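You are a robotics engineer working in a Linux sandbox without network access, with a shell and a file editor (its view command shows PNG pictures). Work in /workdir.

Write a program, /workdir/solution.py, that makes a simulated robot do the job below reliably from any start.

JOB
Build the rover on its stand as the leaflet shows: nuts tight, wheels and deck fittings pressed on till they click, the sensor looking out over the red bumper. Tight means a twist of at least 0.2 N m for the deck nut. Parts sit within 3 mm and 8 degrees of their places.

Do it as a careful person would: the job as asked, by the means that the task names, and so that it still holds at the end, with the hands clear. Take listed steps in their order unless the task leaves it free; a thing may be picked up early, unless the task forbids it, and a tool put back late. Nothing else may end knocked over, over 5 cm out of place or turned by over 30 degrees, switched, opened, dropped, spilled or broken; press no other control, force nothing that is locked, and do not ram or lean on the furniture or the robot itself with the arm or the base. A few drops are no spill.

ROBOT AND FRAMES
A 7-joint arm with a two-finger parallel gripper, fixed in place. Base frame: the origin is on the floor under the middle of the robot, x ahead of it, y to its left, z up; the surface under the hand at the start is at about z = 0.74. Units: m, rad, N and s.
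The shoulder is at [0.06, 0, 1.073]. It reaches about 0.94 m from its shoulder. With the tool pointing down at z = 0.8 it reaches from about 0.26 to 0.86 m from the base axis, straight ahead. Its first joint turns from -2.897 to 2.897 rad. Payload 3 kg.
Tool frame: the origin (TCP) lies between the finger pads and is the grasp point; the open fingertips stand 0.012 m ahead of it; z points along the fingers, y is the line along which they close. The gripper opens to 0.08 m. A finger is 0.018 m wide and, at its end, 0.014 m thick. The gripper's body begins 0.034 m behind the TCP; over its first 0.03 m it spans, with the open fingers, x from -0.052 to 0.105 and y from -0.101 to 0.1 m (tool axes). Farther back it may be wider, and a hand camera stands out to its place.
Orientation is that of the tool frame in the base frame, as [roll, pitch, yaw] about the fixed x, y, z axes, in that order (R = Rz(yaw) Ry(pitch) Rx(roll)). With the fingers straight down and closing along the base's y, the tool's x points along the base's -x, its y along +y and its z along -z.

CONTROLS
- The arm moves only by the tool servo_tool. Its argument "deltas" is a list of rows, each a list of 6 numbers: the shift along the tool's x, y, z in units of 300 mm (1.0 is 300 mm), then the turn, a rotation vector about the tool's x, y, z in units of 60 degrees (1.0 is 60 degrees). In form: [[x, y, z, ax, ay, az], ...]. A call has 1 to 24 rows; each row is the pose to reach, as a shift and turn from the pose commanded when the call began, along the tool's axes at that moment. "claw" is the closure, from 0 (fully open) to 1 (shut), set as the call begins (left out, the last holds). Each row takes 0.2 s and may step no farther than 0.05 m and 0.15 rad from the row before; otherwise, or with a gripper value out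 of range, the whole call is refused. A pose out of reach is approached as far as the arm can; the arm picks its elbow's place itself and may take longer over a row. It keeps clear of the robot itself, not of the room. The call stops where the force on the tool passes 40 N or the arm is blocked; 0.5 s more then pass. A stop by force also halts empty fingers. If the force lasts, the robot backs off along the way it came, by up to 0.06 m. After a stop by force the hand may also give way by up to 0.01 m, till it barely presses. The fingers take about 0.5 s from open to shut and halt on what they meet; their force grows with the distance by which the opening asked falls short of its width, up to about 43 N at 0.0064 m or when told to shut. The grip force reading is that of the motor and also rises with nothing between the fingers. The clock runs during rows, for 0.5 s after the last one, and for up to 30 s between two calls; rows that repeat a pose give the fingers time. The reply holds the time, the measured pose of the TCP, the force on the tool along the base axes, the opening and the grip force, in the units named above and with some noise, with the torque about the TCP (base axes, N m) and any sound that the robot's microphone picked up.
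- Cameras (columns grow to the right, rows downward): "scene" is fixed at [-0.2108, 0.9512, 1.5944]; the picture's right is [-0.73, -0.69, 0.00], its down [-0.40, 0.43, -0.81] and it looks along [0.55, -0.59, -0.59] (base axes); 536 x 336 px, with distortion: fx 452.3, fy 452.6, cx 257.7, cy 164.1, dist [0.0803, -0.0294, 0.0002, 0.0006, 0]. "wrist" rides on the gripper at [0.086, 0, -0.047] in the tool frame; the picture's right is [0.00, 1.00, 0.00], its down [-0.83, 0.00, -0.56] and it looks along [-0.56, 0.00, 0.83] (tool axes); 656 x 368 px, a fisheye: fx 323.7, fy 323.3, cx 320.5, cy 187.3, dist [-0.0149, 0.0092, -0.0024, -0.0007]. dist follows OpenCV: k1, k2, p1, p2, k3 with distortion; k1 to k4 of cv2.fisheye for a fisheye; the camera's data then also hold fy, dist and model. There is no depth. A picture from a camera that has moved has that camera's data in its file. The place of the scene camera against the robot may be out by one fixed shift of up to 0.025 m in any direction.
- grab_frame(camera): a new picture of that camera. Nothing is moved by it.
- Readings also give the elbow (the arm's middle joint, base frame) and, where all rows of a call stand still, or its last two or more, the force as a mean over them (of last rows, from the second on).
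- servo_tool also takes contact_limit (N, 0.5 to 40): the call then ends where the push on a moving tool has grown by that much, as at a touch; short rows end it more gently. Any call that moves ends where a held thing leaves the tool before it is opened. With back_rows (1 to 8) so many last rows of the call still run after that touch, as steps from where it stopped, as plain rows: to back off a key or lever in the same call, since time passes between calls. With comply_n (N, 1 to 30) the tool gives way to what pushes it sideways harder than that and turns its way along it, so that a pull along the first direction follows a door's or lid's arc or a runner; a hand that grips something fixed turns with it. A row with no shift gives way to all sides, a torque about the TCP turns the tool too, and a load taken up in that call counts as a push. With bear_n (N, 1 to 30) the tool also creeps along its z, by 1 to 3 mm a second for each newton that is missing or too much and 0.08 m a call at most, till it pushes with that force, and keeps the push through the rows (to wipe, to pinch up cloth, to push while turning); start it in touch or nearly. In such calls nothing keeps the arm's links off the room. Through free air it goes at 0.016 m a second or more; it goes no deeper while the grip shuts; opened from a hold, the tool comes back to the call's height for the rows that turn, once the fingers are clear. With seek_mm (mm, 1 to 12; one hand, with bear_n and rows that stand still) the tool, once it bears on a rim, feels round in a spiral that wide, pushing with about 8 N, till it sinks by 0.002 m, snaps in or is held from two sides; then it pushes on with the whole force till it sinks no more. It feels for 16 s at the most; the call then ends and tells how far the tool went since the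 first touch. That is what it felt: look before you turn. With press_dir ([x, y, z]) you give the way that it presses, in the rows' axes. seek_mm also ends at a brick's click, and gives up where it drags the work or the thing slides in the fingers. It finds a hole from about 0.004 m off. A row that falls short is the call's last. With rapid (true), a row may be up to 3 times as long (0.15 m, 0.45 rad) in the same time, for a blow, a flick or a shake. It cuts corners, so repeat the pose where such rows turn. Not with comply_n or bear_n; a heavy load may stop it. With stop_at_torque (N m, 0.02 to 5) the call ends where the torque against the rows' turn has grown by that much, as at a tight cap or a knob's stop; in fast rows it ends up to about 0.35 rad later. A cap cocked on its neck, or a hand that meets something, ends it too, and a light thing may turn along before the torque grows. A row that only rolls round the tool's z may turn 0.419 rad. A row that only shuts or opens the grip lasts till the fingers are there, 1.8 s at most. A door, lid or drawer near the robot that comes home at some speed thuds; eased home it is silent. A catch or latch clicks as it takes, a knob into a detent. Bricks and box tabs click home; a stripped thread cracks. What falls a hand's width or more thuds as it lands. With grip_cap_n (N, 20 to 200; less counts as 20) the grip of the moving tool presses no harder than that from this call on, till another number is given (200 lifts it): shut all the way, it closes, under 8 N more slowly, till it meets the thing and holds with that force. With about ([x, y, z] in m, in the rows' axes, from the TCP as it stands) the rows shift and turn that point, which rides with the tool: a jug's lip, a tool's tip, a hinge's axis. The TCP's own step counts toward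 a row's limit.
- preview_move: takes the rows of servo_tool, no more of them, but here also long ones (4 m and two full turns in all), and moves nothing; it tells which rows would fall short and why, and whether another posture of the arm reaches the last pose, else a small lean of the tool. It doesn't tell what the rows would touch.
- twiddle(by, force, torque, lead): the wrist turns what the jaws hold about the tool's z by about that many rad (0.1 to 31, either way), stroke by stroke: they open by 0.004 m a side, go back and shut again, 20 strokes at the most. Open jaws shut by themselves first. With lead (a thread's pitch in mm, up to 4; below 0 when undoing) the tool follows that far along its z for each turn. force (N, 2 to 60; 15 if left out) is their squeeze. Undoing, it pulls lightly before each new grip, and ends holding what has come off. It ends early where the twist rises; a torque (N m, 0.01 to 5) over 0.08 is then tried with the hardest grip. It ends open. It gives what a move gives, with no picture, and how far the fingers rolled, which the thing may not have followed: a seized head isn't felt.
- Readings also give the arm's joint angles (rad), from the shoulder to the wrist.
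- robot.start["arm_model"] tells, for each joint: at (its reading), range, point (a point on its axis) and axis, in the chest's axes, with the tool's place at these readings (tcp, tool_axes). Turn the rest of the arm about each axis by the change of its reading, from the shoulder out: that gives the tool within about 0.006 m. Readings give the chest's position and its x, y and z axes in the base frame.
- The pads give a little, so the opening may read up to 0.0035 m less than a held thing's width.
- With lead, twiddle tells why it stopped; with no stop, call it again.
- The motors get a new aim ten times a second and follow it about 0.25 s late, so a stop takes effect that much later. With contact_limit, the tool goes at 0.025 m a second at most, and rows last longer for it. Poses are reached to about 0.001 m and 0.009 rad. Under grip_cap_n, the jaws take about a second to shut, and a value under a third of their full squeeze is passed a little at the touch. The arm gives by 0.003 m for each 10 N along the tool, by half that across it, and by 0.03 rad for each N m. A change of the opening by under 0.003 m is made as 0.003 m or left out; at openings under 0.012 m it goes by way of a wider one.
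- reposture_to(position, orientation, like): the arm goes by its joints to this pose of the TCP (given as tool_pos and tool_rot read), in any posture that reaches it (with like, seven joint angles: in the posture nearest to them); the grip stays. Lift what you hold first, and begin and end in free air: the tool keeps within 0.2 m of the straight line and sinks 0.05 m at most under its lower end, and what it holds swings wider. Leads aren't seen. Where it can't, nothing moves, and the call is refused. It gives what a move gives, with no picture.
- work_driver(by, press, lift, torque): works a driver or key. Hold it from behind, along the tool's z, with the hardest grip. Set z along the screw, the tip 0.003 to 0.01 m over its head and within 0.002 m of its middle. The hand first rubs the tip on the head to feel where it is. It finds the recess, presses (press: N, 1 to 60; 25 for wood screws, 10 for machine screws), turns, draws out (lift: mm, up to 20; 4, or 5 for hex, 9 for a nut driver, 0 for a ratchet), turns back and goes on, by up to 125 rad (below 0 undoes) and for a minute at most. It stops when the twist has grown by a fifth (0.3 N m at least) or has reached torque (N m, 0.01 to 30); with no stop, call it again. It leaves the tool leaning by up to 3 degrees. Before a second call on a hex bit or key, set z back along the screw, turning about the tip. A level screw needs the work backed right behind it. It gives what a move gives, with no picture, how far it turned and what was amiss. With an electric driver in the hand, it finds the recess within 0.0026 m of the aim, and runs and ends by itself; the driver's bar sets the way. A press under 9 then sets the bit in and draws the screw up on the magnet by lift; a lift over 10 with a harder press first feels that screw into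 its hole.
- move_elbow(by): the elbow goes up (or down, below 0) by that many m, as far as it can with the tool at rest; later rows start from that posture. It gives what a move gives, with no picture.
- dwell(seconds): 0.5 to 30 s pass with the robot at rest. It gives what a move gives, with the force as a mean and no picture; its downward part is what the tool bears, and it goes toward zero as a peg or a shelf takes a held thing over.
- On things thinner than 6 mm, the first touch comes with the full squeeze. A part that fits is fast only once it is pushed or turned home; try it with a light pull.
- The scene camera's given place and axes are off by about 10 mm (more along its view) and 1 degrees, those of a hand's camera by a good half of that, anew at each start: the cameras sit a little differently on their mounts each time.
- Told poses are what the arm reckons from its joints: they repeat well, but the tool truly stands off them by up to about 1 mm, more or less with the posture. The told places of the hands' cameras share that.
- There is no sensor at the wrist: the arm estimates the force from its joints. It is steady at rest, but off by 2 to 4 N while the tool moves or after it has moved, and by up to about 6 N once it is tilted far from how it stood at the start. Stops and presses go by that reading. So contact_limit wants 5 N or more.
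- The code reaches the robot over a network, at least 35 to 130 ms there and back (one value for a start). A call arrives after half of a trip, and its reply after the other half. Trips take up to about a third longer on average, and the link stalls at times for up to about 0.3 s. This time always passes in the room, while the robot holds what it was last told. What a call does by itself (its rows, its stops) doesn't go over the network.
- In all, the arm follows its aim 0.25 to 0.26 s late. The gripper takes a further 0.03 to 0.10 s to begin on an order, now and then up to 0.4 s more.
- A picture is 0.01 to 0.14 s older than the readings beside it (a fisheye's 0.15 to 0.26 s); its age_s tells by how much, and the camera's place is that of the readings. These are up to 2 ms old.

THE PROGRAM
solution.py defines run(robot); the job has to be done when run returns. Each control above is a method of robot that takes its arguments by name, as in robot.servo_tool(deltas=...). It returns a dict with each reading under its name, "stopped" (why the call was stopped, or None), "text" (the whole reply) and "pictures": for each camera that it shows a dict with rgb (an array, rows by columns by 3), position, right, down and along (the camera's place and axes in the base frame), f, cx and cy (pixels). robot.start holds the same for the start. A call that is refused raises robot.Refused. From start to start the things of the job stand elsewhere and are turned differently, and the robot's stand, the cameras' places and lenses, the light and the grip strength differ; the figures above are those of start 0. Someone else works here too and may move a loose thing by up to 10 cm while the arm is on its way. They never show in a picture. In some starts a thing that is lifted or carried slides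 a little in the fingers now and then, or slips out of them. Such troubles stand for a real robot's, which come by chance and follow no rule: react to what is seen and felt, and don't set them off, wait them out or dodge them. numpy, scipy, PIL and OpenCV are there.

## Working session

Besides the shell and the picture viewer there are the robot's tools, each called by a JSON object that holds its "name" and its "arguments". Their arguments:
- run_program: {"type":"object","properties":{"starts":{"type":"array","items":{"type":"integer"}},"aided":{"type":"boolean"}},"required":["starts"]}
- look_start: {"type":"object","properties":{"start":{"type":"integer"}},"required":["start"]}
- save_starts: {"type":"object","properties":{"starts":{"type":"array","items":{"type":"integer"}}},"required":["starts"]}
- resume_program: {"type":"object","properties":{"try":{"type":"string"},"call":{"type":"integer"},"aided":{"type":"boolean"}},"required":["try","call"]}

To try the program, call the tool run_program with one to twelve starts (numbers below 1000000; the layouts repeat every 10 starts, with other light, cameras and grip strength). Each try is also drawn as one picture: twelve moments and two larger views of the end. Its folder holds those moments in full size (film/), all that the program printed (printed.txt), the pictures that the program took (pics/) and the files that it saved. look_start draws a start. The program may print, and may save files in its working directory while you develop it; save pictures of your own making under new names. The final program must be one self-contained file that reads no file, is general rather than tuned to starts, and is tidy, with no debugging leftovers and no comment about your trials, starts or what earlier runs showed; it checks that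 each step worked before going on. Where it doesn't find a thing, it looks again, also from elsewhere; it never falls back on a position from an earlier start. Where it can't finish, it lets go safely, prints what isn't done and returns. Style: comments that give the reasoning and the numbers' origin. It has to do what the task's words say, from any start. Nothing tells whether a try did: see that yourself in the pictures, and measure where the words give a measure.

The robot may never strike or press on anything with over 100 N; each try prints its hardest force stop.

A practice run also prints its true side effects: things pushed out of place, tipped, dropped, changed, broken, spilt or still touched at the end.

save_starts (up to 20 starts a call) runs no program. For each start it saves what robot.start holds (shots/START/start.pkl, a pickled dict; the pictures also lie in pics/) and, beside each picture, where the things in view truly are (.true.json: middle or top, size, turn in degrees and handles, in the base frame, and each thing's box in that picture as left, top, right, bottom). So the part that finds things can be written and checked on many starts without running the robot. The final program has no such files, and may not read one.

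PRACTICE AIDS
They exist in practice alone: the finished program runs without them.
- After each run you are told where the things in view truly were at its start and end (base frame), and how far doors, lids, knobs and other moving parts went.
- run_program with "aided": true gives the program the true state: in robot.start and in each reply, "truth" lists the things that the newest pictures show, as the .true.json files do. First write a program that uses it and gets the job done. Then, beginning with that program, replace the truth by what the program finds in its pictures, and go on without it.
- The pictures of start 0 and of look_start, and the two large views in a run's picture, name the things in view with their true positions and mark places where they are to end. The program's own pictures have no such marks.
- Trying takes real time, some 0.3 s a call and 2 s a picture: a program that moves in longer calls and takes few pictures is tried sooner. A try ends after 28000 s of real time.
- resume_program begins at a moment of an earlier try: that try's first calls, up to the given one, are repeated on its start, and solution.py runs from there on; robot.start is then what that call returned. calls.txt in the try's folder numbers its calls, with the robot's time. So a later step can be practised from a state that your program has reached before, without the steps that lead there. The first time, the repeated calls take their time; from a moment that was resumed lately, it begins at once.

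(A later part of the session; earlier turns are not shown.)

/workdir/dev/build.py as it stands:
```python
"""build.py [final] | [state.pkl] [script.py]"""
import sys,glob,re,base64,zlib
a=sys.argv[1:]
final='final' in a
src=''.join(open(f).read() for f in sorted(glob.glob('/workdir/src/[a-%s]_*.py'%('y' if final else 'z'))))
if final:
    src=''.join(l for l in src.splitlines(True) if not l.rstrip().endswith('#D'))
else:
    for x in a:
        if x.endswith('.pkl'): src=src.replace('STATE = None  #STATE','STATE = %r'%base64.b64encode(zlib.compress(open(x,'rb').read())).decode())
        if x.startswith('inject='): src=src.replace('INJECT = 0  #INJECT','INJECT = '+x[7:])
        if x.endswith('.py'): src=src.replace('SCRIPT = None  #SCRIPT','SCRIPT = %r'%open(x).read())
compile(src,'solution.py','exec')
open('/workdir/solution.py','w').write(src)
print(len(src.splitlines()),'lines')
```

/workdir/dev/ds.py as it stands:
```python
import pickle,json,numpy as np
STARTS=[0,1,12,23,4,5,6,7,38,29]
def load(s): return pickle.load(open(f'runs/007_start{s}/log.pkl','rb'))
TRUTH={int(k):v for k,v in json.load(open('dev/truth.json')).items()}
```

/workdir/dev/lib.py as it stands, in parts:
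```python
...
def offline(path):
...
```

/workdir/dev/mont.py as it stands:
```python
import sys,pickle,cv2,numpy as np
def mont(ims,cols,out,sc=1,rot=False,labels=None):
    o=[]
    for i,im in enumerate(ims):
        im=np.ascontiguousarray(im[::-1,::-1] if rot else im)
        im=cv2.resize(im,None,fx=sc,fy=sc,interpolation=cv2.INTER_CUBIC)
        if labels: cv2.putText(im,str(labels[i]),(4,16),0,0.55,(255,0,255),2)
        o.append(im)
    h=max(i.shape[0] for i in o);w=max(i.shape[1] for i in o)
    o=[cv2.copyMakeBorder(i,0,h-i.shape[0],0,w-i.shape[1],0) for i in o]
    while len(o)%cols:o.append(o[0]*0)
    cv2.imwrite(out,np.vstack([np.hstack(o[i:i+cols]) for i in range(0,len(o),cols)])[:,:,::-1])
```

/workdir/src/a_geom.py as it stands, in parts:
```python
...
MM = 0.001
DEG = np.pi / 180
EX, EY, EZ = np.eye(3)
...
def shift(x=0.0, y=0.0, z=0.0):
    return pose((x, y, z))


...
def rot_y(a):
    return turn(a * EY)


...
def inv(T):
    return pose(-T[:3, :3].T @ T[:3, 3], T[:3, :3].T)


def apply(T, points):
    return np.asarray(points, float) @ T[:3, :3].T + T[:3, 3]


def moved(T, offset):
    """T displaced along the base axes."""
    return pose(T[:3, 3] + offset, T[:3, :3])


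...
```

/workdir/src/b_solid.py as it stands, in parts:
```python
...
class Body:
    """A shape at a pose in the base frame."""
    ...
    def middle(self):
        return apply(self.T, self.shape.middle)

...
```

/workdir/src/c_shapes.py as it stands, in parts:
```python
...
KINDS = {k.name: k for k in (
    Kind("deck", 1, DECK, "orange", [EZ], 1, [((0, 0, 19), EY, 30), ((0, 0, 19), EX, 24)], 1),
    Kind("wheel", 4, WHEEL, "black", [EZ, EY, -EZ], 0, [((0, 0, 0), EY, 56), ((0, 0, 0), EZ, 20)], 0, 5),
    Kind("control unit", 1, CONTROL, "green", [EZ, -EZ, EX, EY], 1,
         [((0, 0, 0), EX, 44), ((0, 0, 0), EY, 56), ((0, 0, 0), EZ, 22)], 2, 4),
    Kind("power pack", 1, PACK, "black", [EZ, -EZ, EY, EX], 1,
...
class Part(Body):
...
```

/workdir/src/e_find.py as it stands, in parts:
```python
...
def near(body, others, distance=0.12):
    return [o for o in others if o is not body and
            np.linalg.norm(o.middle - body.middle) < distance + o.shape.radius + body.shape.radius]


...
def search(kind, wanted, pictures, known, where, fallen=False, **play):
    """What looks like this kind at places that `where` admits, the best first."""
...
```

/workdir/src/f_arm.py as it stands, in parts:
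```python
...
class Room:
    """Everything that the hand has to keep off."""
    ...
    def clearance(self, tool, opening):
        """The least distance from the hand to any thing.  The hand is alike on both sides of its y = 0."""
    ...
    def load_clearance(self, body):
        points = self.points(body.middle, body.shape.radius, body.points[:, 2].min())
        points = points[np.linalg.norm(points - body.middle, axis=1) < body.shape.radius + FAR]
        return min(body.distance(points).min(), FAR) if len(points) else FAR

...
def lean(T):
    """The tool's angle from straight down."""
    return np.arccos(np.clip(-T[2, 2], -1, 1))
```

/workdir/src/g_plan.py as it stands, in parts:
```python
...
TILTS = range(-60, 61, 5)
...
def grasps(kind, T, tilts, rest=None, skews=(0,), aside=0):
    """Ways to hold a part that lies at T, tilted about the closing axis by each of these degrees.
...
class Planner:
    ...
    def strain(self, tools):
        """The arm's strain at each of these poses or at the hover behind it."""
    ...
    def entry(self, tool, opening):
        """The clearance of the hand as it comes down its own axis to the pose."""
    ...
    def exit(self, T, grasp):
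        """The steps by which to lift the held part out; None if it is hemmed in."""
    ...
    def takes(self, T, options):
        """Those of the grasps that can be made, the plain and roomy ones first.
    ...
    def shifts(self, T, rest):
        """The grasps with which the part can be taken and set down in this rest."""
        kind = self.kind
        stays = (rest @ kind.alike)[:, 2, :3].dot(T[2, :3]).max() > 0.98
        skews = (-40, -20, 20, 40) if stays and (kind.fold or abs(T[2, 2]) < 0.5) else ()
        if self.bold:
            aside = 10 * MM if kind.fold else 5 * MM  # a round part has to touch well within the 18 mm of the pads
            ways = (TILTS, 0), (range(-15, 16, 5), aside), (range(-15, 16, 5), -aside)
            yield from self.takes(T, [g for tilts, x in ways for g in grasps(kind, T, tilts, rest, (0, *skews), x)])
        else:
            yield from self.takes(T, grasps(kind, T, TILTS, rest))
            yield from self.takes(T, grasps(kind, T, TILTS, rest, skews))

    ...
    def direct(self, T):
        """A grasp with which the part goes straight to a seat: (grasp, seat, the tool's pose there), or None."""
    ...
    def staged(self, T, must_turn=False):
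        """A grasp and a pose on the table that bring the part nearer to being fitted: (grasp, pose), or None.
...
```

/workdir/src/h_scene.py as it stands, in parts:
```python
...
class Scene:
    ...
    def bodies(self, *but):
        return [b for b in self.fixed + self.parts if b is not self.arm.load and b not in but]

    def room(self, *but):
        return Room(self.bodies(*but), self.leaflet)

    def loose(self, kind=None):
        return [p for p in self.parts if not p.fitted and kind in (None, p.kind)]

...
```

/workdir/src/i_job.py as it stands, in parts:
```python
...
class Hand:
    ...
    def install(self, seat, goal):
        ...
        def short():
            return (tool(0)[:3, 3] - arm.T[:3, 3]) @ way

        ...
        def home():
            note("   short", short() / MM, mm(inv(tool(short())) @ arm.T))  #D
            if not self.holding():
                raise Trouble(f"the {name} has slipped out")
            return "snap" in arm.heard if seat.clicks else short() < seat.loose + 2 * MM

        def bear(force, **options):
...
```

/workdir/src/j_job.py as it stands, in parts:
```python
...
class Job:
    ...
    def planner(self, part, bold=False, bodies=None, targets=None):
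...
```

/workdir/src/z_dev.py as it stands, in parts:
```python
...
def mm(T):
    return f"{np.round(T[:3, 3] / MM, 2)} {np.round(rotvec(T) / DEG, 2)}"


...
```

```bash
cd /workdir; head -70 runs/027_start50322/log.txt | cut -c1-240
```

```text
[110 t0 c1] MOVE motor [0.1911 0.4523 0.7514] cost 2.9022 to [0.1711 0.528  0.7515] [0. 0. 1.]
[112 t222 c2] confirm motor [0.48, 0.34] 0.7093 [-0.39  0.56 -0.21] [ 0.06 -0.01 -0.14] truth drive motor off [0.7 0.4 0.2] yaw -120.0 tilt 90
[114 t227 c2] gripped motor 0.0616 0.062 [-0.47  0.34  0.4 ] [0.25 0.29 0.1 ] [ 1.6  1.4 -0.1] lean 0.0575
[118 t234 c2]     servo_tool deltas=7 contact_limit=7 F [0.4, -0.1, 1.3] M [0.02, -0.15, 0.13] w 0.0616 ['stopped in row 6: TOUCH']
[118 t234 c2] put motor [-0.26  0.15  0.04] [0.14 0.09 0.11]
[122 t238 c2] == CHECKPOINT 122 motor
[122 t238 c2] FIT motor [0.1781 0.5241 0.7515] cost 1.4758
[124 t242 c3] confirm motor [0.47, 0.41] 0.75 [-1.22  0.36 -0.09] [ 0.   -0.06  1.04] truth drive motor off [0.1 0.1 0.4] yaw -119.0 tilt 90
[126 t247 c3] gripped motor 0.0182 0.019 [0.25 0.52 0.01] [-0.09  0.23  0.21] [ 0.8  2.3 -0.7] lean 0.0603
[130 t256 c4] in hand motor 0.14 0.5301 4.4108 0.0182 truth drive motor off [-0.8 -0.  -3.6] yaw 45.0 tilt 90
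[130 t256 c4] SLID
[130 t256 c4] rover 0.7268 316.9652 [ 0.05  0.16 -0.  ] [-0.    0.    0.16] truth power pack off [0.1 0.3 6.8] yaw 135.0 tilt 0
[132 t259 c4]     servo_tool deltas=10 contact_limit=10 F [-0.4, 0.4, 2.5] M [0.2, -0.24, 0.19] w 0.0182 ['stopped in row 3: TOUCH']
[132 t259 c4]    short 22.3388 [ 0.94 -0.52  0.  ] [-0.21  0.29 -0.07]
[133 t260 c4]     servo_tool deltas=3 bear_n=12 press_dir=[-0.009 -0.004  1.   ] F [0.6, 0.7, 10.6] M [0.18, -0.29, 0.11] w 0.0182 []
[133 t260 c4]    short 22.2388 [ 1.29 -0.44  0.01] [ 0.09  0.29 -0.19]
[134 t277 c4]     servo_tool deltas=3 bear_n=12 press_dir=[-0.009  0.002  1.   ] seek_mm=4 F [-0.3, 0.8, 6.7] M [0.01, -0.23, -0.06] w 0.0182 ['the tool went since the first touch: [0.0011, 0.0005, 0.0001]']
[134 t277 c4]    short 22.0388 [ 2.28 -0.02  0.01] [ 0.03  0.29 -0.07]
[136 t279 c4] TROUBLE the motor did not find its seat
[137 t280 c4] == CHECKPOINT 137 motor
[142 t292 c6]     servo_tool deltas=4 contact_limit=7 F [-1.2, 1.9, 1.8] M [-0.05, -0.32, -0.01] w 0.0182 ['stopped in row 4: TOUCH']
[142 t292 c6] put motor [-0.51  0.22 -0.12] [ 0.    0.4  -0.23]
[151 t305 c7] rover 0.6531 1330.5495 [-0.   -0.36  0.  ] [-0.   -0.   -0.04] truth power pack off [-0.1 -0.4  6.8] yaw 135.0 tilt 0
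[151 t305 c7] confirm motor [0.49, 0.34] 0.8307 [0.47 1.96 0.1 ] [-0.01  0.03 -0.11] truth drive motor off [ 0.1 -0.1  0.3] yaw -119.0 tilt 90
[151 t305 c7] gather motor []
[151 t305 c12] askew motor (np.float64(0.47523587289260566), np.float64(0.7734116251003335), array([0.2776, 0.4584, 0.8079]))
[157 t323 c18] askew close 0.4551 0.7499 [283.38 452.91 807.69] [ 3.25 -3.89 44.88] truth drive motor off [ 0.6 -0.5  0.9] yaw 45.0 tilt 90
[157 t323 c21] MOVE motor [0.2776 0.4585 0.8079] cost 8.9329 to [0.2668 0.6019 0.7515] [0. 0. 1.]
[160 t340 c22] confirm motor [0.28, 0.19] 0.65 [ 0.05 -0.15  0.09] [-0.03  0.02 -0.18] truth drive motor off [ 0.8 -0.6  1. ] yaw 45.0 tilt 90
[162 t346 c22] gripped motor 0.0351 0.043 [-0.19 -0.11  0.16] [-0.04 -0.01 -0.15] [-1.3  2.2  0.3] lean 5.1951
[163 t347 c22]     servo_tool deltas=7 F [0.5, 0.3, -0.5] M [0.1, 0.04, 0.14] w 0.0 ['stopped in row 6: the held thing left the tool; the commanded pose is now the measured one']
[163 t347 c22] TROUBLE the motor did not come along
[164 t348 c22] == CHECKPOINT 164 motor
[173 t364 c23] rover 0.6479 1248.3507 [0.89 0.48 0.  ] [-0.   -0.   -1.16] truth power pack off [0.6 0.6 6.8] yaw 134.0 tilt 0
[173 t364 c23] confirm motor [0.45, 0.33] 0.7958 [0.17 0.15 0.05] [-0.02  0.03  0.17] truth drive motor off [ 0.2 -0.3  0.3] yaw -119.0 tilt 90
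[173 t364 c25] gather motor []
[173 t364 c30] askew motor (np.float64(0.4100316593786123), np.float64(0.7357936152280159), array([0.2778, 0.4706, 0.8116]))
[180 t385 c36] askew close 0.4307 0.7078 [279.26 462.64 811.28] [ 0.36 -0.7   9.26] truth drive motor off [ 0.8 -0.5  0.3] yaw 10.0 tilt 90
[180 t385 c38] FIT motor [0.2778 0.4705 0.8113] cost 1.7965
[182 t394 c39] confirm motor [0.45, 0.25] 0.6465 [-0.06 -0.01 -0.03] [0.   0.   0.04] truth drive motor off [ 0.8 -0.5  0.3] yaw 10.0 tilt 90
[184 t399 c39] gripped motor 0.0182 0.019 [-0.18  0.67  0.23] [-0.02  0.17  0.22] [-0.3 -0.7  0. ] lean 0.2985
[187 t403 c39] in hand motor 0.5795 0.5795 0.3156 0.0182 truth drive motor off [ 0.3 -0.3 -0.5] yaw 44.0 tilt 90
[187 t403 c39] rover 0.6104 347.4875 [-0.02 -0.21  0.  ] [ 0.   -0.   -0.08] truth power pack off [0.5 0.8 6.8] yaw 134.0 tilt 0
[189 t407 c39]     servo_tool deltas=8 contact_limit=10 F [0.3, 2.6, -0.6] M [-0.15, -0.1, -0.04] w 0.0182 ['stopped in row 8: TOUCH']
[189 t407 c39]    short -0.331 [-0.28  0.6  -0.  ] [-0.32 -0.78  0.04]
[189 t407 c39]    short -0.331 [-0.28  0.6  -0.  ] [-0.32 -0.78  0.04]
[189 t407 c39]    short -0.331 [-0.28  0.6  -0.  ] [-0.32 -0.78  0.04]
[192 t409 c39] seated motor 0.7576 105.9429 [-0.65 -0.4   0.15] [ 0.05 -0.26 -0.16] truth drive motor off [-0.   0.4  0.5] yaw 44.0 tilt 90
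[193 t411 c39] == CHECKPOINT 193 motor
[193 t411 c39] FIT motor [0.1802 0.5237 0.7513] cost 2.7658
[195 t413 c40] confirm motor [0.46, 0.41] 0.7418 [-0.41 -0.01 -0.03] [ 0.01 -0.05 -0.17] truth drive motor off [0.4 0.  0.3] yaw -119.0 tilt 90
[197 t418 c40] gripped motor 0.0182 0.019 [-0.02 -0.42  0.13] [-0.21 -0.16 -0.29] [ 0.4 -0.7 -0.5] lean 0.1189
[200 t424 c41] in hand motor 0.4679 0.4679 0.1252 0.0182 truth drive motor off [-0.7  0.1  0. ] yaw -137.0 tilt 90
[200 t424 c41] rover 0.6846 269.6755 [-0.21 -0.23  0.  ] [-0.   -0.    0.06] truth power pack off [0.5 1.1 6.8] yaw 134.0 tilt 0
[202 t428 c41]     servo_tool deltas=8 contact_limit=10 F [1.2, 0.7, 1.9] M [0.0, -0.05, 0.04] w 0.0182 ['stopped in row 8: TOUCH']
[202 t428 c41]    short -0.0372 [-0.57  0.44  0.  ] [ 0.09  0.05 -0.3 ]
[202 t428 c41]    short -0.0372 [-0.57  0.44  0.  ] [ 0.09  0.05 -0.3 ]
[202 t428 c41]    short -0.0372 [-0.57  0.44  0.  ] [ 0.09  0.05 -0.3 ]
[205 t431 c41] seated motor 0.6336 93.1039 [-0.07 -0.34 -0.01] [ 0.15 -1.09  0.16] truth drive motor off [-0.1 -0.4  0.5] yaw -136.0 tilt 90
[206 t432 c41] == CHECKPOINT 206 motor
[206 t432 c41] FIT spacer [0.0582 0.5147 0.7516] cost 0.7508
[208 t436 c42] confirm spacer [0.75] 0.9197 [ 0.24 -0.24  0.  ] [-0.    0.    2.93] truth spacer off [ 0.5 -0.5  0.6] yaw 60.0 tilt 0
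[210 t441 c42] gripped spacer 0.0139 0.0148 [-0.56 -0.33 -0.32] [ 0.04  0.11 -0.  ] [0.  1.2 1.3] lean 0.0043
[213 t447 c43] in hand spacer 0.9445 0.9445 -0.7005 0.0139 truth spacer off [ 0.8 -0.2 -0.1] yaw -26.0 tilt 0
[213 t447 c43] rover 0.6127 357.7034 [-0.03  0.16  0.  ] [-0.   -0.    0.05] truth power pack off [0.6 1.  6.8] yaw 134.0 tilt 0
[215 t452 c43]     servo_tool deltas=20 contact_limit=10 F [-0.6, 0.1, 1.0] M [0.12, -0.32, -0.02] w 0.0139 ['stopped in row 12: TOUCH']
[215 t452 c43]    short 22.3201 [0.13 0.14 0.  ] [ 0.09 -0.    0.38]
[216 t453 c43]     servo_tool deltas=3 bear_n=12 press_dir=[-0.002  0.002  1.   ] F [-0.3, 0.5, -0.3] M [0.14, -0.28, -0.07] w 0.0139 []
[216 t453 c43]    short 14.5201 [0.13 0.14 0.  ] [-0.43 -0.   -0.08]
[217 t461 c43]     servo_tool deltas=3 bear_n=12 press_dir=[-0.002 -0.008  1.   ] seek_mm=4 F [-0.5, 2.5, 2.4] M [-0.01, -0.08, -0.03] w 0.0139 ['the tool went since the first touch: [0.0007, -0.0021, 0.0001]', 'stopped in row 3: it sank an
```

```bash
cd /workdir; export OMP_NUM_THREADS=1; python3 - <<'E'
def sub(fn,a,b):
    s=open(fn).read(); assert s.count(a)==1,(fn,a,s.count(a)); open(fn,'w').write(s.replace(a,b))
sub('src/g_plan.py','''        if self.bold:
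            aside = 10 * MM if kind.fold else 5 * MM  # a round part has to touch well within the 18 mm of the pads
            ways = (TILTS, 0), (range(-15, 16, 5), aside), (range(-15, 16, 5), -aside)
            yield from self.takes(T, [g for tilts, x in ways for g in grasps(kind, T, tilts, rest, (0, *skews), x)])
        else:
            yield from self.takes(T, grasps(kind, T, TILTS, rest))
''','''        steep = range(-15, 16, 5)
        if self.bold:
            aside = 10 * MM if kind.fold else 5 * MM  # a round part has to touch well within the 18 mm of the pads
            ways = (TILTS, 0), (steep, aside), (steep, -aside)
            yield from self.takes(T, [g for tilts, x in ways for g in grasps(kind, T, tilts, rest, (0, *skews), x)])
        else:
            yield from self.takes(T, grasps(kind, T, TILTS, rest))
            if kind.fold:
                yield from self.takes(T, [g for x in (3.5, -3.5) for g in grasps(kind, T, steep, rest, aside=x * MM)])
''')
E
cat > dev/t64.py <<'E'
exec(open('dev/lib.py').read())
job=offline('runs/027_start50322/p0160.pkl'); sc=job.scene; job.arm.failed=[]
m=max(sc.loose(KINDS['motor']),key=lambda p:p.middle[2])
print(np.round(apply(inv(sc.chassis.T),m.middle)/MM,1), m.T[2,:3])
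pl=job.planner(m); t=time.time()
print(pl.direct(m.T)); g,put=pl.staged(m.T); print(g.cost,g.width,g.opening,mm(g.hold),lean(m.T@g.hold)/DEG,time.time()-t)
# every pocket, either end up on the wall
for seat in job.steps[1]:
  for e in (1,-1):
    others=[p for p in sc.parts if p.kind.name=='motor' and p is not m]
    rest=[Part(KINDS['motor'],sc.chassis.T@s.T) for s in job.steps[1] if s is not seat]
    home=sc.chassis.T@seat.T
    T=moved(home@shift(x=e*2*MM),2.7*MM*EZ)
    T=max((T@rot_y(a*5*DEG) for a in (1,-1)),key=lambda T:apply(T,[e*0.03,0,0])[2])
    p=Part(KINDS['motor'],T)
    pl=job.planner(p,False,[b for b in sc.bodies(m) if b not in others]+rest,targets=[seat]); r=pl.staged(T)
    print(np.round(seat.T[:2,3]/MM),e,r and (round(r[0].cost,1),round(r[0].width/MM),round(r[0].opening/MM),mm(r[0].hold)))
E
timeout 300 python3 dev/t64.py
```

```text
[ 35.7 -48.2  13.4] [0.082 0.026 0.996]
None
8.932884887497924 0.042983621656675255 0.049983621656675255 [-2.   -0.06  8.98] [166.09 -60.22   1.97] 5.214259876763539 3.1377224922180176
[39. 40.] 1 (np.float64(4.4), 19, 26, '[-1.72 -0.   -8.97] [-23.49  -0.   178.46]')
[39. 40.] -1 (np.float64(4.3), 19, 26, '[-3.28 -0.   -8.97] [-15.69   0.   179.32]')
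[ 39. -40.] 1 (np.float64(4.4), 19, 26, '[-1.72  0.    8.97] [   0. -165.   -0.]')
[ 39. -40.] -1 (np.float64(4.3), 19, 26, '[-3.28  0.    8.97] [   0. -170.    0.]')
[-39.  40.] 1 (np.float64(4.4), 19, 26, '[-1.72 -0.    8.97] [178.46   0.   -23.49]')
[-39.  40.] -1 (np.float64(4.3), 19, 26, '[-3.28 -0.    8.97] [-179.32   -0.     15.69]')
[-39. -40.] 1 (np.float64(4.4), 19, 26, '[-1.72  0.   -8.97] [ -0. -15.  -0.]')
[-39. -40.] -1 (np.float64(4.3), 19, 26, '[-3.28  0.   -8.97] [  0. -10.  -0.]')
```

```bash
cd /workdir; export OMP_NUM_THREADS=1; cat > dev/t65.py <<'E'
exec(open('dev/lib.py').read())
job=offline('runs/027_start50322/p0160.pkl'); sc=job.scene; job.arm.failed=[]
m=max(sc.loose(KINDS['motor']),key=lambda p:p.middle[2]); T=m.T
pl=job.planner(m)
rest=max(m.kind.rests,key=lambda R:(R@m.kind.alike)[:,2,:3].dot(T[2,:3]).max())
for aside in (0,3.5e-3,-3.5e-3):
  gs=[g for g in grasps(m.kind,T,range(-15,16,5),rest,aside=aside) if g.width<0.02]
  st=pl.strain([T@g.hold for g in gs])
  for g,s in zip(gs,st):
    tool=T@g.hold
    if s<np.inf and g.hold[2,3]>0.007: print(aside,mm(g.hold),round(s,1),'room',round(pl.room.clearance(tool,g.width+7*MM)/MM,1),'self',round(Room([Body(m.shape,T)],None).clearance(tool,g.width+6*MM)/MM,1),'entry',round(pl.entry(tool,g.width+7*MM)/MM,1),pl.exit(T,g) is not None)
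print(pl.room.load_clearance(Body(m.shape,T)), [ (b.kind.name if hasattr(b,'kind') else '',np.round(apply(inv(sc.chassis.T),b.middle)/MM)) for b in near(m,sc.bodies(),0.03)])
E
timeout 300 python3 dev/t65.py
```

```text
0 [-1.76  0.23  8.97] [  0.   169.72  -0.  ] 0.1 room 0.0 self 2.9 entry 0.0 True
0 [-1.76  0.23  8.97] [  0.   174.72  -0.  ] 0.1 room 0.0 self 2.9 entry 0.0 True
0 [-1.76  0.23  8.97] [  0.   179.72  -0.  ] 0.1 room 0.0 self 2.9 entry 0.0 True
0 [-1.76  0.23  8.97] [  -0.   -175.28    0.  ] 0.1 room 0.1 self 2.9 entry 0.1 True
0 [-1.76  0.23  8.97] [  -0.   -170.28    0.  ] 0.1 room 0.3 self 2.9 entry 0.3 True
0 [-1.76  0.23  8.97] [  -0.   -165.28   -0.  ] 0.1 room 0.4 self 2.1 entry 0.4 True
0 [-1.76  0.23  8.97] [  -0.   -160.28   -0.  ] 0.1 room 0.4 self 1.5 entry 0.4 True
0 [-1.76  0.23  8.97] [-177.34    0.     30.82] 0.4 room 0.4 self 1.5 entry 0.4 True
0 [-1.76  0.23  8.97] [-178.52    0.     23.06] 0.4 room 0.4 self 2.1 entry 0.4 True
0 [-1.76  0.23  8.97] [179.35  -0.   -15.25] 0.4 room 0.3 self 2.9 entry 0.3 True
0 [-1.76  0.23  8.97] [179.85  -0.    -7.41] 0.4 room 0.1 self 2.9 entry 0.1 True
0 [-1.76  0.23  8.97] [180.    -0.     0.44] 0.3 room 0.0 self 2.9 entry 0.0 True
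0 [-1.76  0.23  8.97] [179.81  -0.     8.29] 0.3 room 0.0 self 2.9 entry 0.0 True
0 [-1.76  0.23  8.97] [179.28  -0.    16.13] 0.3 room 0.0 self 2.9 entry 0.0 True
0.0035 [-5.25  0.23  9.25] [  0.   169.72  -0.  ] 0.2 room 0.0 self 2.8 entry 0.0 True
0.0035 [-5.25  0.23  9.25] [  0.   174.72  -0.  ] 0.1 room 0.0 self 2.2 entry 0.0 True
0.0035 [-5.25  0.23  9.25] [  0.   179.72  -0.  ] 0.1 room 0.0 self 1.4 entry 0.0 True
0.0035 [-5.25  0.23  9.25] [  -0.   -175.28    0.  ] 0.1 room 0.5 self 0.6 entry 0.5 True
0.0035 [-5.25  0.23  9.25] [  -0.   -170.28    0.  ] 0.1 room 1.2 self 0.0 entry 1.2 True
0.0035 [-5.25  0.23  9.25] [  -0.   -165.28   -0.  ] 0.1 room 2.1 self 0.0 entry 2.1 True
0.0035 [-5.25  0.23  9.25] [  -0.   -160.28   -0.  ] 0.1 room 1.7 self 0.0 entry 1.7 True
0.0035 [1.73 0.23 8.68] [-177.34    0.     30.82] 0.4 room 0.0 self 2.9 entry 0.0 True
0.0035 [1.73 0.23 8.68] [-178.52    0.     23.06] 0.4 room 0.0 self 2.9 entry 0.0 True
0.0035 [1.73 0.23 8.68] [179.35  -0.   -15.25] 0.4 room 0.0 self 2.9 entry 0.0 True
0.0035 [1.73 0.23 8.68] [179.85  -0.    -7.41] 0.4 room 0.0 self 2.9 entry 0.0 True
0.0035 [1.73 0.23 8.68] [180.    -0.     0.44] 0.3 room 0.0 self 2.9 entry 0.0 True
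0.0035 [1.73 0.23 8.68] [179.81  -0.     8.29] 0.3 room 0.0 self 2.9 entry 0.0 True
0.0035 [1.73 0.23 8.68] [179.28  -0.    16.13] 0.3 room 0.0 self 2.9 entry 0.0 True
-0.0035 [1.73 0.23 8.68] [  0.   169.72  -0.  ] 0.1 room 0.0 self 2.9 entry 0.0 True
-0.0035 [1.73 0.23 8.68] [  0.   174.72  -0.  ] 0.1 room 0.0 self 2.9 entry 0.0 True
-0.0035 [1.73 0.23 8.68] [  0.   179.72  -0.  ] 0.1 room 0.0 self 2.9 entry 0.0 True
-0.0035 [1.73 0.23 8.68] [  -0.   -175.28    0.  ] 0.1 room 0.0 self 2.9 entry 0.0 True
-0.0035 [1.73 0.23 8.68] [  -0.   -170.28    0.  ] 0.1 room 0.0 self 2.9 entry 0.0 True
-0.0035 [1.73 0.23 8.68] [  -0.   -165.28   -0.  ] 0.1 room 0.0 self 2.9 entry 0.0 True
-0.0035 [1.73 0.23 8.68] [  -0.   -160.28   -0.  ] 0.1 room 0.0 self 2.9 entry 0.0 True
-0.0035 [-5.25  0.23  9.25] [-177.34    0.     30.82] 0.4 room 1.7 self 0.0 entry 1.7 True
-0.0035 [-5.25  0.23  9.25] [-178.52    0.     23.06] 0.4 room 2.1 self 0.0 entry 2.1 True
-0.0035 [-5.25  0.23  9.25] [179.35  -0.   -15.25] 0.4 room 1.2 self 0.0 entry 1.2 True
-0.0035 [-5.25  0.23  9.25] [179.85  -0.    -7.41] 0.4 room 0.5 self 0.6 entry 0.5 True
-0.0035 [-5.25  0.23  9.25] [180.    -0.     0.44] 0.3 room 0.0 self 1.4 entry 0.0 True
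-0.0035 [-5.25  0.23  9.25] [179.81  -0.     8.29] 0.3 room 0.0 self 2.2 entry 0.0 True
-0.0035 [-5.25  0.23  9.25] [179.28  -0.    16.13] 0.3 room 0.0 self 2.8 entry 0.0 True
-0.0002732223175618727 [('chassis', array([ 0.,  0., 15.])), ('', array([  1.,  -0., -32.])), ('power pack', array([-0.,  0., 10.])), ('motor', array([39., 48., 11.])), ('motor', array([-39., -48.,  11.]))]
```

```bash
cd /workdir; python3 - <<'E'
import glob,re,collections
D=collections.defaultdict(list)
for f in sorted(glob.glob('runs/0[12]*/log.txt')):
    if int(f[5:8])<17: continue
    L=open(f).read().splitlines(); hist=[]
    for l in L:
        if ' FIT ' in l: hist=[]
        m=re.search(r'\]\s+short (\S+) (\[.*?\]) (\[.*?\])',l)
        if m and (not hist or hist[-1][0]!=float(m[1])): hist.append((float(m[1]),m[3]))
        if 'SLID' in l: hist.append((99,'slid'))
        m=re.search(r'\] seated (motor|power pack|deck|spacer) .* off \[(.*?)\]',l)
        if m and hist:
            z=float(m[2].split()[2]); D[m[1]].append((hist[-1][0],z,[round(h[0],1) for h in hist],hist[-1][1],f[5:-8])); hist=[]
for k,v in D.items():
    v.sort(); print(k,len(v),'min',v[0][0],'median',v[len(v)//2][0])
    for x in v[-9:]: print('   ',x)
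E
```

```text
power pack 17 min -0.5055 median 0.1561
    (0.1561, 1.0, [0.2], '[-0.21 -0.08  0.21]', '026_start50544')
    (0.3703, 1.0, [0.4], '[-0.09  0.07  0.15]', '017_start120')
    (0.3721, 1.0, [0.4], '[-0.09 -0.   -0.09]', '017_start129')
    (0.5017, 1.0, [0.5], '[ 0.09 -0.18  0.3 ]', '026_start50100')
    (0.5087, 1.0, [0.5], '[-0.09 -0.19  0.54]', '026_start50766')
    (0.5175, 1.0, [6.3, 5.8, 0.5], '[-0.02  0.26  0.59]', '026_start31222')
    (0.5343, 1.0, [0.5], '[-0.09  0.07 -0.02]', '017_start125')
    (1.938, 1.1, [1.9], '[-0.21 -0.02 -0.18]', '026_start50877')
    (1.9711, 1.0, [2.0], '[0.09 0.07 0.13]', '026_start51207')
motor 68 min -1.0057 median -0.078
    (0.2864, 0.5, [0.3], '[-0.09 -0.11  0.34]', '026_start50877')
    (0.3021, 0.5, [0.3], '[0.03 0.44 0.21]', '017_start125')
    (0.3236, 0.5, [0.3], '[ 0.21  0.12 -0.13]', '026_start50433')
    (0.3256, 0.5, [0.3], '[-0.03  0.43 -0.06]', '026_start50100')
    (0.343, 0.5, [99, 0.3], '[-0.03 -0.5  -0.11]', '026_start50766')
    (0.3994, 0.4, [5.8, 0.4], '[-0.21 -0.25 -0.22]', '026_start50211')
    (0.421, 0.5, [3.6, 2.5, 0.4], '[-1.01  2.12 -0.08]', '026_start50988')
    (0.6138, 0.5, [0.6], '[-0.09  0.16 -0.35]', '026_start50544')
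    (1.6773, -1.5, [2.8, 1.7], '[-0.09 -1.16  0.08]', '026_start50322')
spacer 32 min -0.5331 median 0.0049
    (0.0576, 0.6, [0.1], '[0.21 0.   0.13]', '026_start50655')
    (0.1123, 0.5, [0.1], '[-0.09  0.05  0.19]', '026_start50877')
    (0.2476, 0.5, [0.2], '[0.09 0.05 0.26]', '017_start123')
    (0.2835, 0.5, [0.3], '[ 0.09 -0.06  0.18]', '026_start50988')
    (0.4808, 0.5, [0.5], '[0.09 0.04 0.04]', '017_start129')
    (0.4934, 0.5, [0.5], '[ 0.03 -0.17 -0.01]', '026_start50433')
    (0.5463, 0.5, [0.5], '[-0.32 -0.1  -0.13]', '017_start127')
    (1.757, 0.5, [1.8], '[-0.21  0.29  0.08]', '026_start51099')
    (16.0699, 0.5, [16.3, 16.1], '[-0.43 -0.4   0.06]', '017_start125')
deck 17 min -0.153 median 0.2166
    (0.2166, 0.5, [0.2], '[ 0.26  0.1  -0.15]', '026_start50766')
    (0.2836, 0.5, [0.3], '[ 0.09 -0.03  0.47]', '026_start50877')
    (0.2951, 0.5, [0.3], '[ 0.21 -0.08 -0.02]', '026_start50100')
    (0.3203, 0.5, [0.3], '[-0.03 -0.3  -0.04]', '017_start127')
    (0.3697, 0.5, [0.4], '[ 0.09  0.16 -0.29]', '026_start50988')
    (0.5307, -0.5, [17.4, 0.5], '[ 0.09  0.39 -0.21]', '026_start50433')
    (0.6377, 0.5, [0.6], '[-0.03  0.32 -0.05]', '017_start123')
    (0.9403, 0.6, [0.9], '[ 0.09 -0.03  0.14]', '026_start50655')
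    (3.727, -3.5, [8.4, 7.6, 3.7], '[-1.47  1.1   0.06]', '017_start129')
```

```bash
cd /workdir; for f in runs/0{17,26,27}*/log.txt; do awk '/ FIT /{n=($5=="nut")} n&&/ short /{s=$5} n&&/twiddle/{print s; n=0}' $f; done | sort -n | tr '\n' ' '; cat src/a_geom.py src/b_solid.py
```

```text
4.9641 5.1607 5.4772 5.5737 5.7147 5.8198 5.8334 5.8893 5.9344 6.0434 6.0761 6.0813 6.1091 6.1506 6.1562 6.1677 6.1869 6.2493 6.2674 6.2811 6.3268 6.3461 6.3503 6.3615 6.3705 6.4145 6.4708 6.4779 6.5217 6.5783 """Builds the rover on its stand in the leaflet's order: power pack, motors, spacers, deck, nuts, wheels,
control unit, beacons, sensor.

Every thing is modelled by a few solids, whose edges are fitted to the wrist camera's pictures.  A survey finds
the chassis, the leaflet and the parts.  Each part is then looked at again from close by, taken, if need be turned
over by way of the table, and put on its seat.  A click, the depth reached, a picture or the twist tells whether
it is home.  After any trouble the place is looked over, and the work goes on from what is there.
"""
import functools
import heapq
import itertools
import time

import cv2
import numpy as np
from scipy.spatial.transform import Rotation

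# ---------------------------------------------------------------------------
# Poses are 4 x 4 matrices.  Lengths are metres, except in the shape tables.
# ---------------------------------------------------------------------------
MM = 0.001
DEG = np.pi / 180
EX, EY, EZ = np.eye(3)


def unit(v):
    v = np.asarray(v, float)
    return v / np.maximum(np.linalg.norm(v, axis=-1, keepdims=True), 1e-12)


def pose(p=(0, 0, 0), R=None):
    T = np.eye(4)
    T[:3, 3] = p
    if R is not None:
        T[:3, :3] = R
    return T


def shift(x=0.0, y=0.0, z=0.0):
    return pose((x, y, z))


def turn(vector):
    return pose(R=cv2.Rodrigues(np.asarray(vector, float))[0])


def rot_x(a):
    return turn(a * EX)


def rot_y(a):
    return turn(a * EY)


def rot_z(a):
    return turn(a * EZ)


def inv(T):
    return pose(-T[:3, :3].T @ T[:3, 3], T[:3, :3].T)


def apply(T, points):
    return np.asarray(points, float) @ T[:3, :3].T + T[:3, 3]


def moved(T, offset):
    """T displaced along the base axes."""
    return pose(T[:3, 3] + offset, T[:3, :3])


def rotvec(T):
    return Rotation.from_matrix(T[:3, :3]).as_rotvec()


def gap(A, B):
    """Distance and angle between two poses."""
    D = inv(A) @ B
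    return np.linalg.norm(D[:3, 3]), np.linalg.norm(rotvec(D))


def blend(A, B, t):
    D = inv(A) @ B
    return A @ pose(t * D[:3, 3]) @ turn(t * rotvec(D))


def heading(v):
    return np.arctan2(v[1], v[0])


def level(a):
    return np.array([np.cos(a), np.sin(a), 0.0])


def wrap(a):
    return (a + np.pi) % (2 * np.pi) - np.pi


def frame(z, x, p=(0, 0, 0)):
    """The pose with this z axis whose x axis is as near to x as it can be."""
    z = unit(z)
    x = unit(x - z * (z @ x))
    return pose(p, np.stack([x, np.cross(z, x), z], 1))


# ---------------------------------------------------------------------------
# Solids.  Every thing is a few boxes, rods and balls.  The same shapes serve
# to predict edges in a picture and to keep the hand clear.
# ---------------------------------------------------------------------------
TABLE_Z = 0.7405  # the task's "about 0.74", as the fingertips find it

# Colours (R, G, B) of upward faces in a picture scaled so that the table is 1, 1, 1.
PAINT = {
    "table": (1.0, 1.0, 1.0),
    "blue": (0.25, 0.5, 1.05),
    "orange": (1.55, 0.66, 0.17),
    "red": (1.4, 0.25, 0.22),
    "yellow": (1.5, 1.15, 0.2),
    "brass": (1.15, 0.78, 0.12),
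    "green": (0.2, 0.75, 0.28),
    "wood": (1.3, 1.0, 0.6),
    "black": (0.3, 0.3, 0.3),
    "white": (1.4, 1.4, 1.38),
    "label": (1.4, 1.4, 1.38),
    "steel": (1.2, 1.2, 1.2),
    "paper": (1.5, 1.5, 1.45),
    "hole": (0.3, 0.3, 0.3),
    "hand": (0.5, 0.5, 0.5),
}
COLOUR = {name: i for i, name in enumerate(PAINT)}
RGB = np.array(list(PAINT.values()))


class Solid:
    def __init__(self, kind, colour, T, half, bevel=0.0):
        self.kind, self.colour, self.T = kind, COLOUR[colour], T
        self.half, self.bevel = np.asarray(half, float), bevel
        self.radius = np.linalg.norm(self.half)
        self.points = self.skin(np.clip(self.radius / 4, 3 * MM, 10 * MM))

    def distance(self, p):
        """Signed distance of points given in the solid's own frame."""
        if self.kind == "ball":
            return np.linalg.norm(p, axis=-1) - self.half[0]
        if self.kind == "rod":
            q = np.stack([np.hypot(p[..., 0], p[..., 1]), np.abs(p[..., 2])], -1) - self.half[1:]
        else:
            q = np.abs(p) - self.half
        return np.linalg.norm(np.maximum(q, 0), axis=-1) + np.minimum(q.max(-1), 0)

    def hit(self, o, d):
        """Depth (inf for a miss) and normal where the rays from o along d enter."""
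        d = np.where(np.abs(d) < 1e-9, 1e-9, d)
        t0, t1 = (-self.half - o) / d, (self.half - o) / d
        near, far = np.minimum(t0, t1), np.maximum(t0, t1)
        normal = -np.sign(d) * np.eye(3)[near.argmax(1)]
        near, far = near.max(1), far.min(1)
        if self.kind != "box":
            round_axes = np.array([1, 1, self.kind == "ball"])
            e, c = d * round_axes, o * round_axes
            a, b = (e * e).sum(1), e @ c
            root = b * b - a * (c @ c - self.half[0] ** 2)
            width = np.sqrt(np.maximum(root, 0))
            enter, leave = (-b - width) / a, (-b + width) / a
            side = enter >= near
            normal[side] = (c + e[side] * enter[side, None]) / self.half[0]
            near, far = np.maximum(near, enter), np.where(root > 0, np.minimum(far, leave), -1)
        return np.where((near < far) & (near > 0), near, np.inf), normal

    def edges(self, step):
        """Points along the fixed edges, with the normals of the two faces that meet there."""
        rows = [np.zeros((0, 9))]
        if self.kind == "box":
            for a, s, t in itertools.product(range(3), (-1, 1), (-1, 1)):
                along, n1, n2 = np.roll(np.eye(3), -a, 0) * [[1], [s], [t]]
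                u = spread(self.half[a] - self.bevel, step)
                p = (n1 + n2) * self.half + np.outer(u, along)
                rows.append(np.hstack([p, np.tile(np.r_[n1, n2], (len(p), 1))]))
        elif self.kind == "rod":
            out = ring(max(12, int(2 * np.pi * self.half[0] / step)))
            for s in (-1, 1):
                rows.append(np.hstack([(out + s * EZ) * self.half, out, np.tile(s * EZ, (len(out), 1))]))
        return np.vstack(rows)

    def limb(self, eye, step):
        """Points and tangents where the round surface turns away from the eye."""
        r = self.half[0]
        if self.kind == "ball":
            F = frame(eye, np.array([0.6, 0.48, 0.64]))[:3, :3]
            out = ring(int(2 * np.pi * r / step))
            return r * out @ F.T, np.cross(EZ, out) @ F.T
        reach = np.hypot(eye[0], eye[1])
        if self.kind == "box" or reach <= r:
            return np.zeros((0, 3)), np.zeros((0, 3))
        u = np.outer(spread(self.half[2] - self.bevel, step), EZ)
        p = np.vstack([r * level(heading(eye) + s * np.arccos(r / reach)) + u for s in (-1, 1)])
        return p, np.tile(EZ, (len(p), 1))

    def skin(self, step):
        """Points all over the surface, corners included."""
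        if self.kind == "box":
            axes = [np.linspace(-h, h, int(2 * h / step) + 2) for h in self.half]
            p = np.stack(np.meshgrid(*axes), -1).reshape(-1, 3)
            return p[(np.abs(p) > self.half - 1e-9).any(1)]
        r, h = self.half[1:]
        out = ring(max(8, int(2 * np.pi * r / step)))
        if self.kind == "ball":
            return np.vstack([r * (out * np.cos(a) + EZ * np.sin(a)) for a in np.linspace(-1.4, 1.4, 7)])
        side = [r * out + z * EZ for z in np.linspace(-h, h, int(2 * h / step) + 2)]
        ends = [k * ring(max(3, int(2 * np.pi * k / step))) + z * EZ
                for k in np.arange(r - step, 0, -step) for z in (-h, h)]
        return np.vstack(side + ends)


def spread(half, step):
    n = int(2 * half / step + 0.3)
    return (np.arange(n) - (n - 1) / 2) * step


def ring(n):
    a = np.arange(n) * 2 * np.pi / n
    return np.stack([np.cos(a), np.sin(a), 0 * a], 1)


def box(colour, x, y, z, bevel=0.0):
    """Each extent is (from, to) in mm, or one number for -it to +it."""
    low, high = np.array([sorted(e) if np.ndim(e) else (-e, e) for e in (x, y, z)]).T * MM
    return Solid("box", colour, pose((low + high) / 2), (high - low) / 2, bevel * MM)


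def rod(colour, radius, axis, span, at=(0, 0, 0), bevel=0.0):
    middle = (np.array(at) + np.mean(span) * axis) * MM
    half = np.array([radius, radius, np.ptp(span) / 2]) * MM
    return Solid("rod", colour, frame(axis, np.roll(axis, 1), middle), half, bevel * MM)


def ball(colour, radius, at):
    return Solid("ball", colour, pose(np.array(at) * MM), [radius * MM] * 3)


class Shape:
    def __init__(self, *solids):
        self.solids = solids
        self.points = np.vstack([apply(s.T, s.skin(3.5 * MM if s.radius < 0.15 else 10 * MM)) for s in solids])
        low, high = self.points.min(0), self.points.max(0)
        self.middle = (low + high) / 2
        self.radius = np.linalg.norm(self.points - self.middle, axis=1).max()
        self.step = np.clip(self.radius / 20, 1.2 * MM, 3 * MM)
        self.edges = [s.edges(self.step) for s in solids]

    def outline(self, eye):
        """Edge points that face the eye: sharp corner, rounded place, tangent, solid's number."""
        rows = []
        for i, (solid, edges) in enumerate(zip(self.solids, self.edges)):
            e = apply(inv(solid.T), eye)
            p, n1, n2 = np.split(edges, 3, 1)
            f1, f2 = (n1 * (e - p)).sum(1, keepdims=True), (n2 * (e - p)).sum(1, keepdims=True)
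            # On a rounded edge the outline lies where the normal is square to the view.
            m = unit(np.where(f1 * f2 < 0, n1 * np.abs(f2) + n2 * np.abs(f1), n1 + n2))
            keep = np.maximum(f1, f2)[:, 0] > 0
            limb, along = solid.limb(e, self.step)
            sharp = np.vstack([p[keep], limb])
            true = np.vstack([(p + solid.bevel * (m - n1 - n2))[keep], limb])
            along = np.vstack([np.cross(n1, n2)[keep], along]) @ solid.T[:3, :3].T
            rows.append(np.c_[apply(solid.T, sharp), apply(solid.T, true), along, np.full(len(sharp), i)])
        rows = np.vstack(rows)
        return rows[:, 0:3], rows[:, 3:6], rows[:, 6:9], rows[:, 9].astype(int)


class Body:
    """A shape at a pose in the base frame."""

    def __init__(self, shape, T):
        self.shape, self.T = shape, T

    @property
    def middle(self):
        return apply(self.T, self.shape.middle)

    @property
    def points(self):
        return apply(self.T, self.shape.points)

    def distance(self, points):
        p = apply(inv(self.T), points)
        return np.min([s.distance(apply(inv(s.T), p)) for s in self.shape.solids], 0)


def cast(bodies, eye, rays):
    """First hit of each ray: depth, colour, normal, and the numbers of the body and its solid."""
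    n = len(rays)
    depth = np.where(rays[:, 2] < 0, (TABLE_Z - 0.005 - eye[2]) / np.minimum(rays[:, 2], -1e-6), 9.0)
    colour, normal, owner = np.zeros(n, int), np.tile(EZ, (n, 1)), np.full((n, 2), -1)

    def passing(middle, radius):
        v = middle - eye
        return np.flatnonzero(rays @ v > np.sqrt(max(v @ v - radius ** 2, 0)) - 1e-9 - (v @ v < radius ** 2))

    for b, body in enumerate(bodies):
        if not len(passing(body.middle, body.shape.radius)):
            continue
        for s, solid in enumerate(body.shape.solids):
            T = body.T @ solid.T
            i = passing(T[:3, 3], solid.radius)
            if len(i):
                t, face = solid.hit((eye - T[:3, 3]) @ T[:3, :3], rays[i] @ T[:3, :3])
                first = t < depth[i]
                i = i[first]
                depth[i], colour[i], owner[i] = t[first], solid.colour, (b, s)
                normal[i] = face[first] @ T[:3, :3].T
    return depth, colour, normal, owner
```

```bash
cd /workdir; export OMP_NUM_THREADS=1; python3 - <<'E'
def sub(fn,a,b):
    s=open(fn).read(); assert s.count(a)==1,(fn,a,s.count(a)); open(fn,'w').write(s.replace(a,b))
sub('src/i_job.py','''            return "snap" in arm.heard if seat.clicks else short() < seat.loose + 2 * MM
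''','''            # The depth is known to a millimetre; a motor with one end caught on its wall stays 1.7 mm short or more.
            return "snap" in arm.heard if seat.clicks else short() < seat.loose + 1.2 * MM
''')
E
python3 dev/build.py final; awk 'length>120' solution.py; grep -n "note(\|DEV\|checkpoint\|truly\|pickle\|open(" solution.py; python3 -m pyflakes solution.py 2>&1 | head
(S=1 timeout 500 python3 dev/sim.py 8 0.15 0.1 0.1 > v/s1.txt 2>&1 &) ; V=0 timeout 300 python3 dev/dry2.py 1 7 308; tail -15 v/s1.txt | cut -c1-200
```

```text
2275 lines
python3.13: No module named pyflakes
1 ok takes 30 cpu 105 []
7 ok takes 29 cpu 92 []
308 STUCK there is no way to take a beacon [(array([-217., -146.]), 0.87)] takes 22 cpu 59 ['there is no way to take a beacon', 'there is no way to take a beacon']
[0 t672 c217] confirm sensor [0.73] 0.8756 [-0.02 -0.01 -0.28] [0.02 0.03 0.01] truth sensor off [ 0.1 -0.1 -0. ] yaw None tilt None
[0 t672 c218] gripped sensor 0.046 0.046 [-0. -0.  0.] [ 0.  0. -0.] [0 0 0] lean 29.9679
[0 t672 c219] put sensor [-0.    0.   -0.65] [ 0.  0. -0.]
[0 t672 c219] FIT sensor [0.163 0.616 0.764] cost 0.5155
[0 t689 c219] confirm sensor [0.53] 0.5829 [-0.24 -0.03  0.07] [-0.    0.01  0.16] truth sensor off [ 0.2 -0.1  0.1] yaw None tilt None
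[0 t689 c220] gripped sensor 0.046 0.046 [0. 0. 0.] [-0.  0. -0.] [0 0 0] lean 0.0135
[0 t698 c222] in hand sensor 0.7948 0.7948 -0.96 0.046 truth sensor off [ 0.2  0.  -0.1] yaw None tilt None
[0 t698 c222] rover 0.9047 94.9549 [ 0.1   0.07 -0.  ] [ 0.    0.   -0.03] truth deck off [-0.  -0.1 -0.2] yaw None tilt None
[0 t698 c222]    short 0.1905 [ 0. -0.  0.] [ 0. -0.  0.]
[0 t698 c222]    short 0.1905 [ 0. -0.  0.] [ 0. -0.  0.]
[0 t698 c222]    short 0.1905 [ 0. -0.  0.] [ 0. -0.  0.]
[0 t698 c222]    short 0.1905 [ 0. -0.  0.] [ 0. -0.  0.]
[0 t698 c222]    short 0.1905 [ 0. -0.  0.] [ 0. -0.  0.]
[0 t698 c222]    short 0.1905 [ 0. -0.  0.] [ 0. -0.  0.]
RESULT 8 18 of 18
```

```bash
cd /workdir; pgrep -fa "dev/" | head; cp solution.py v/cand_028.py; rm -rf src_bak9; cp -r src src_bak9
```

```text
440 bash /dev/fd/3
12581 bash /dev/fd/3
12582 bash /dev/fd/3
```

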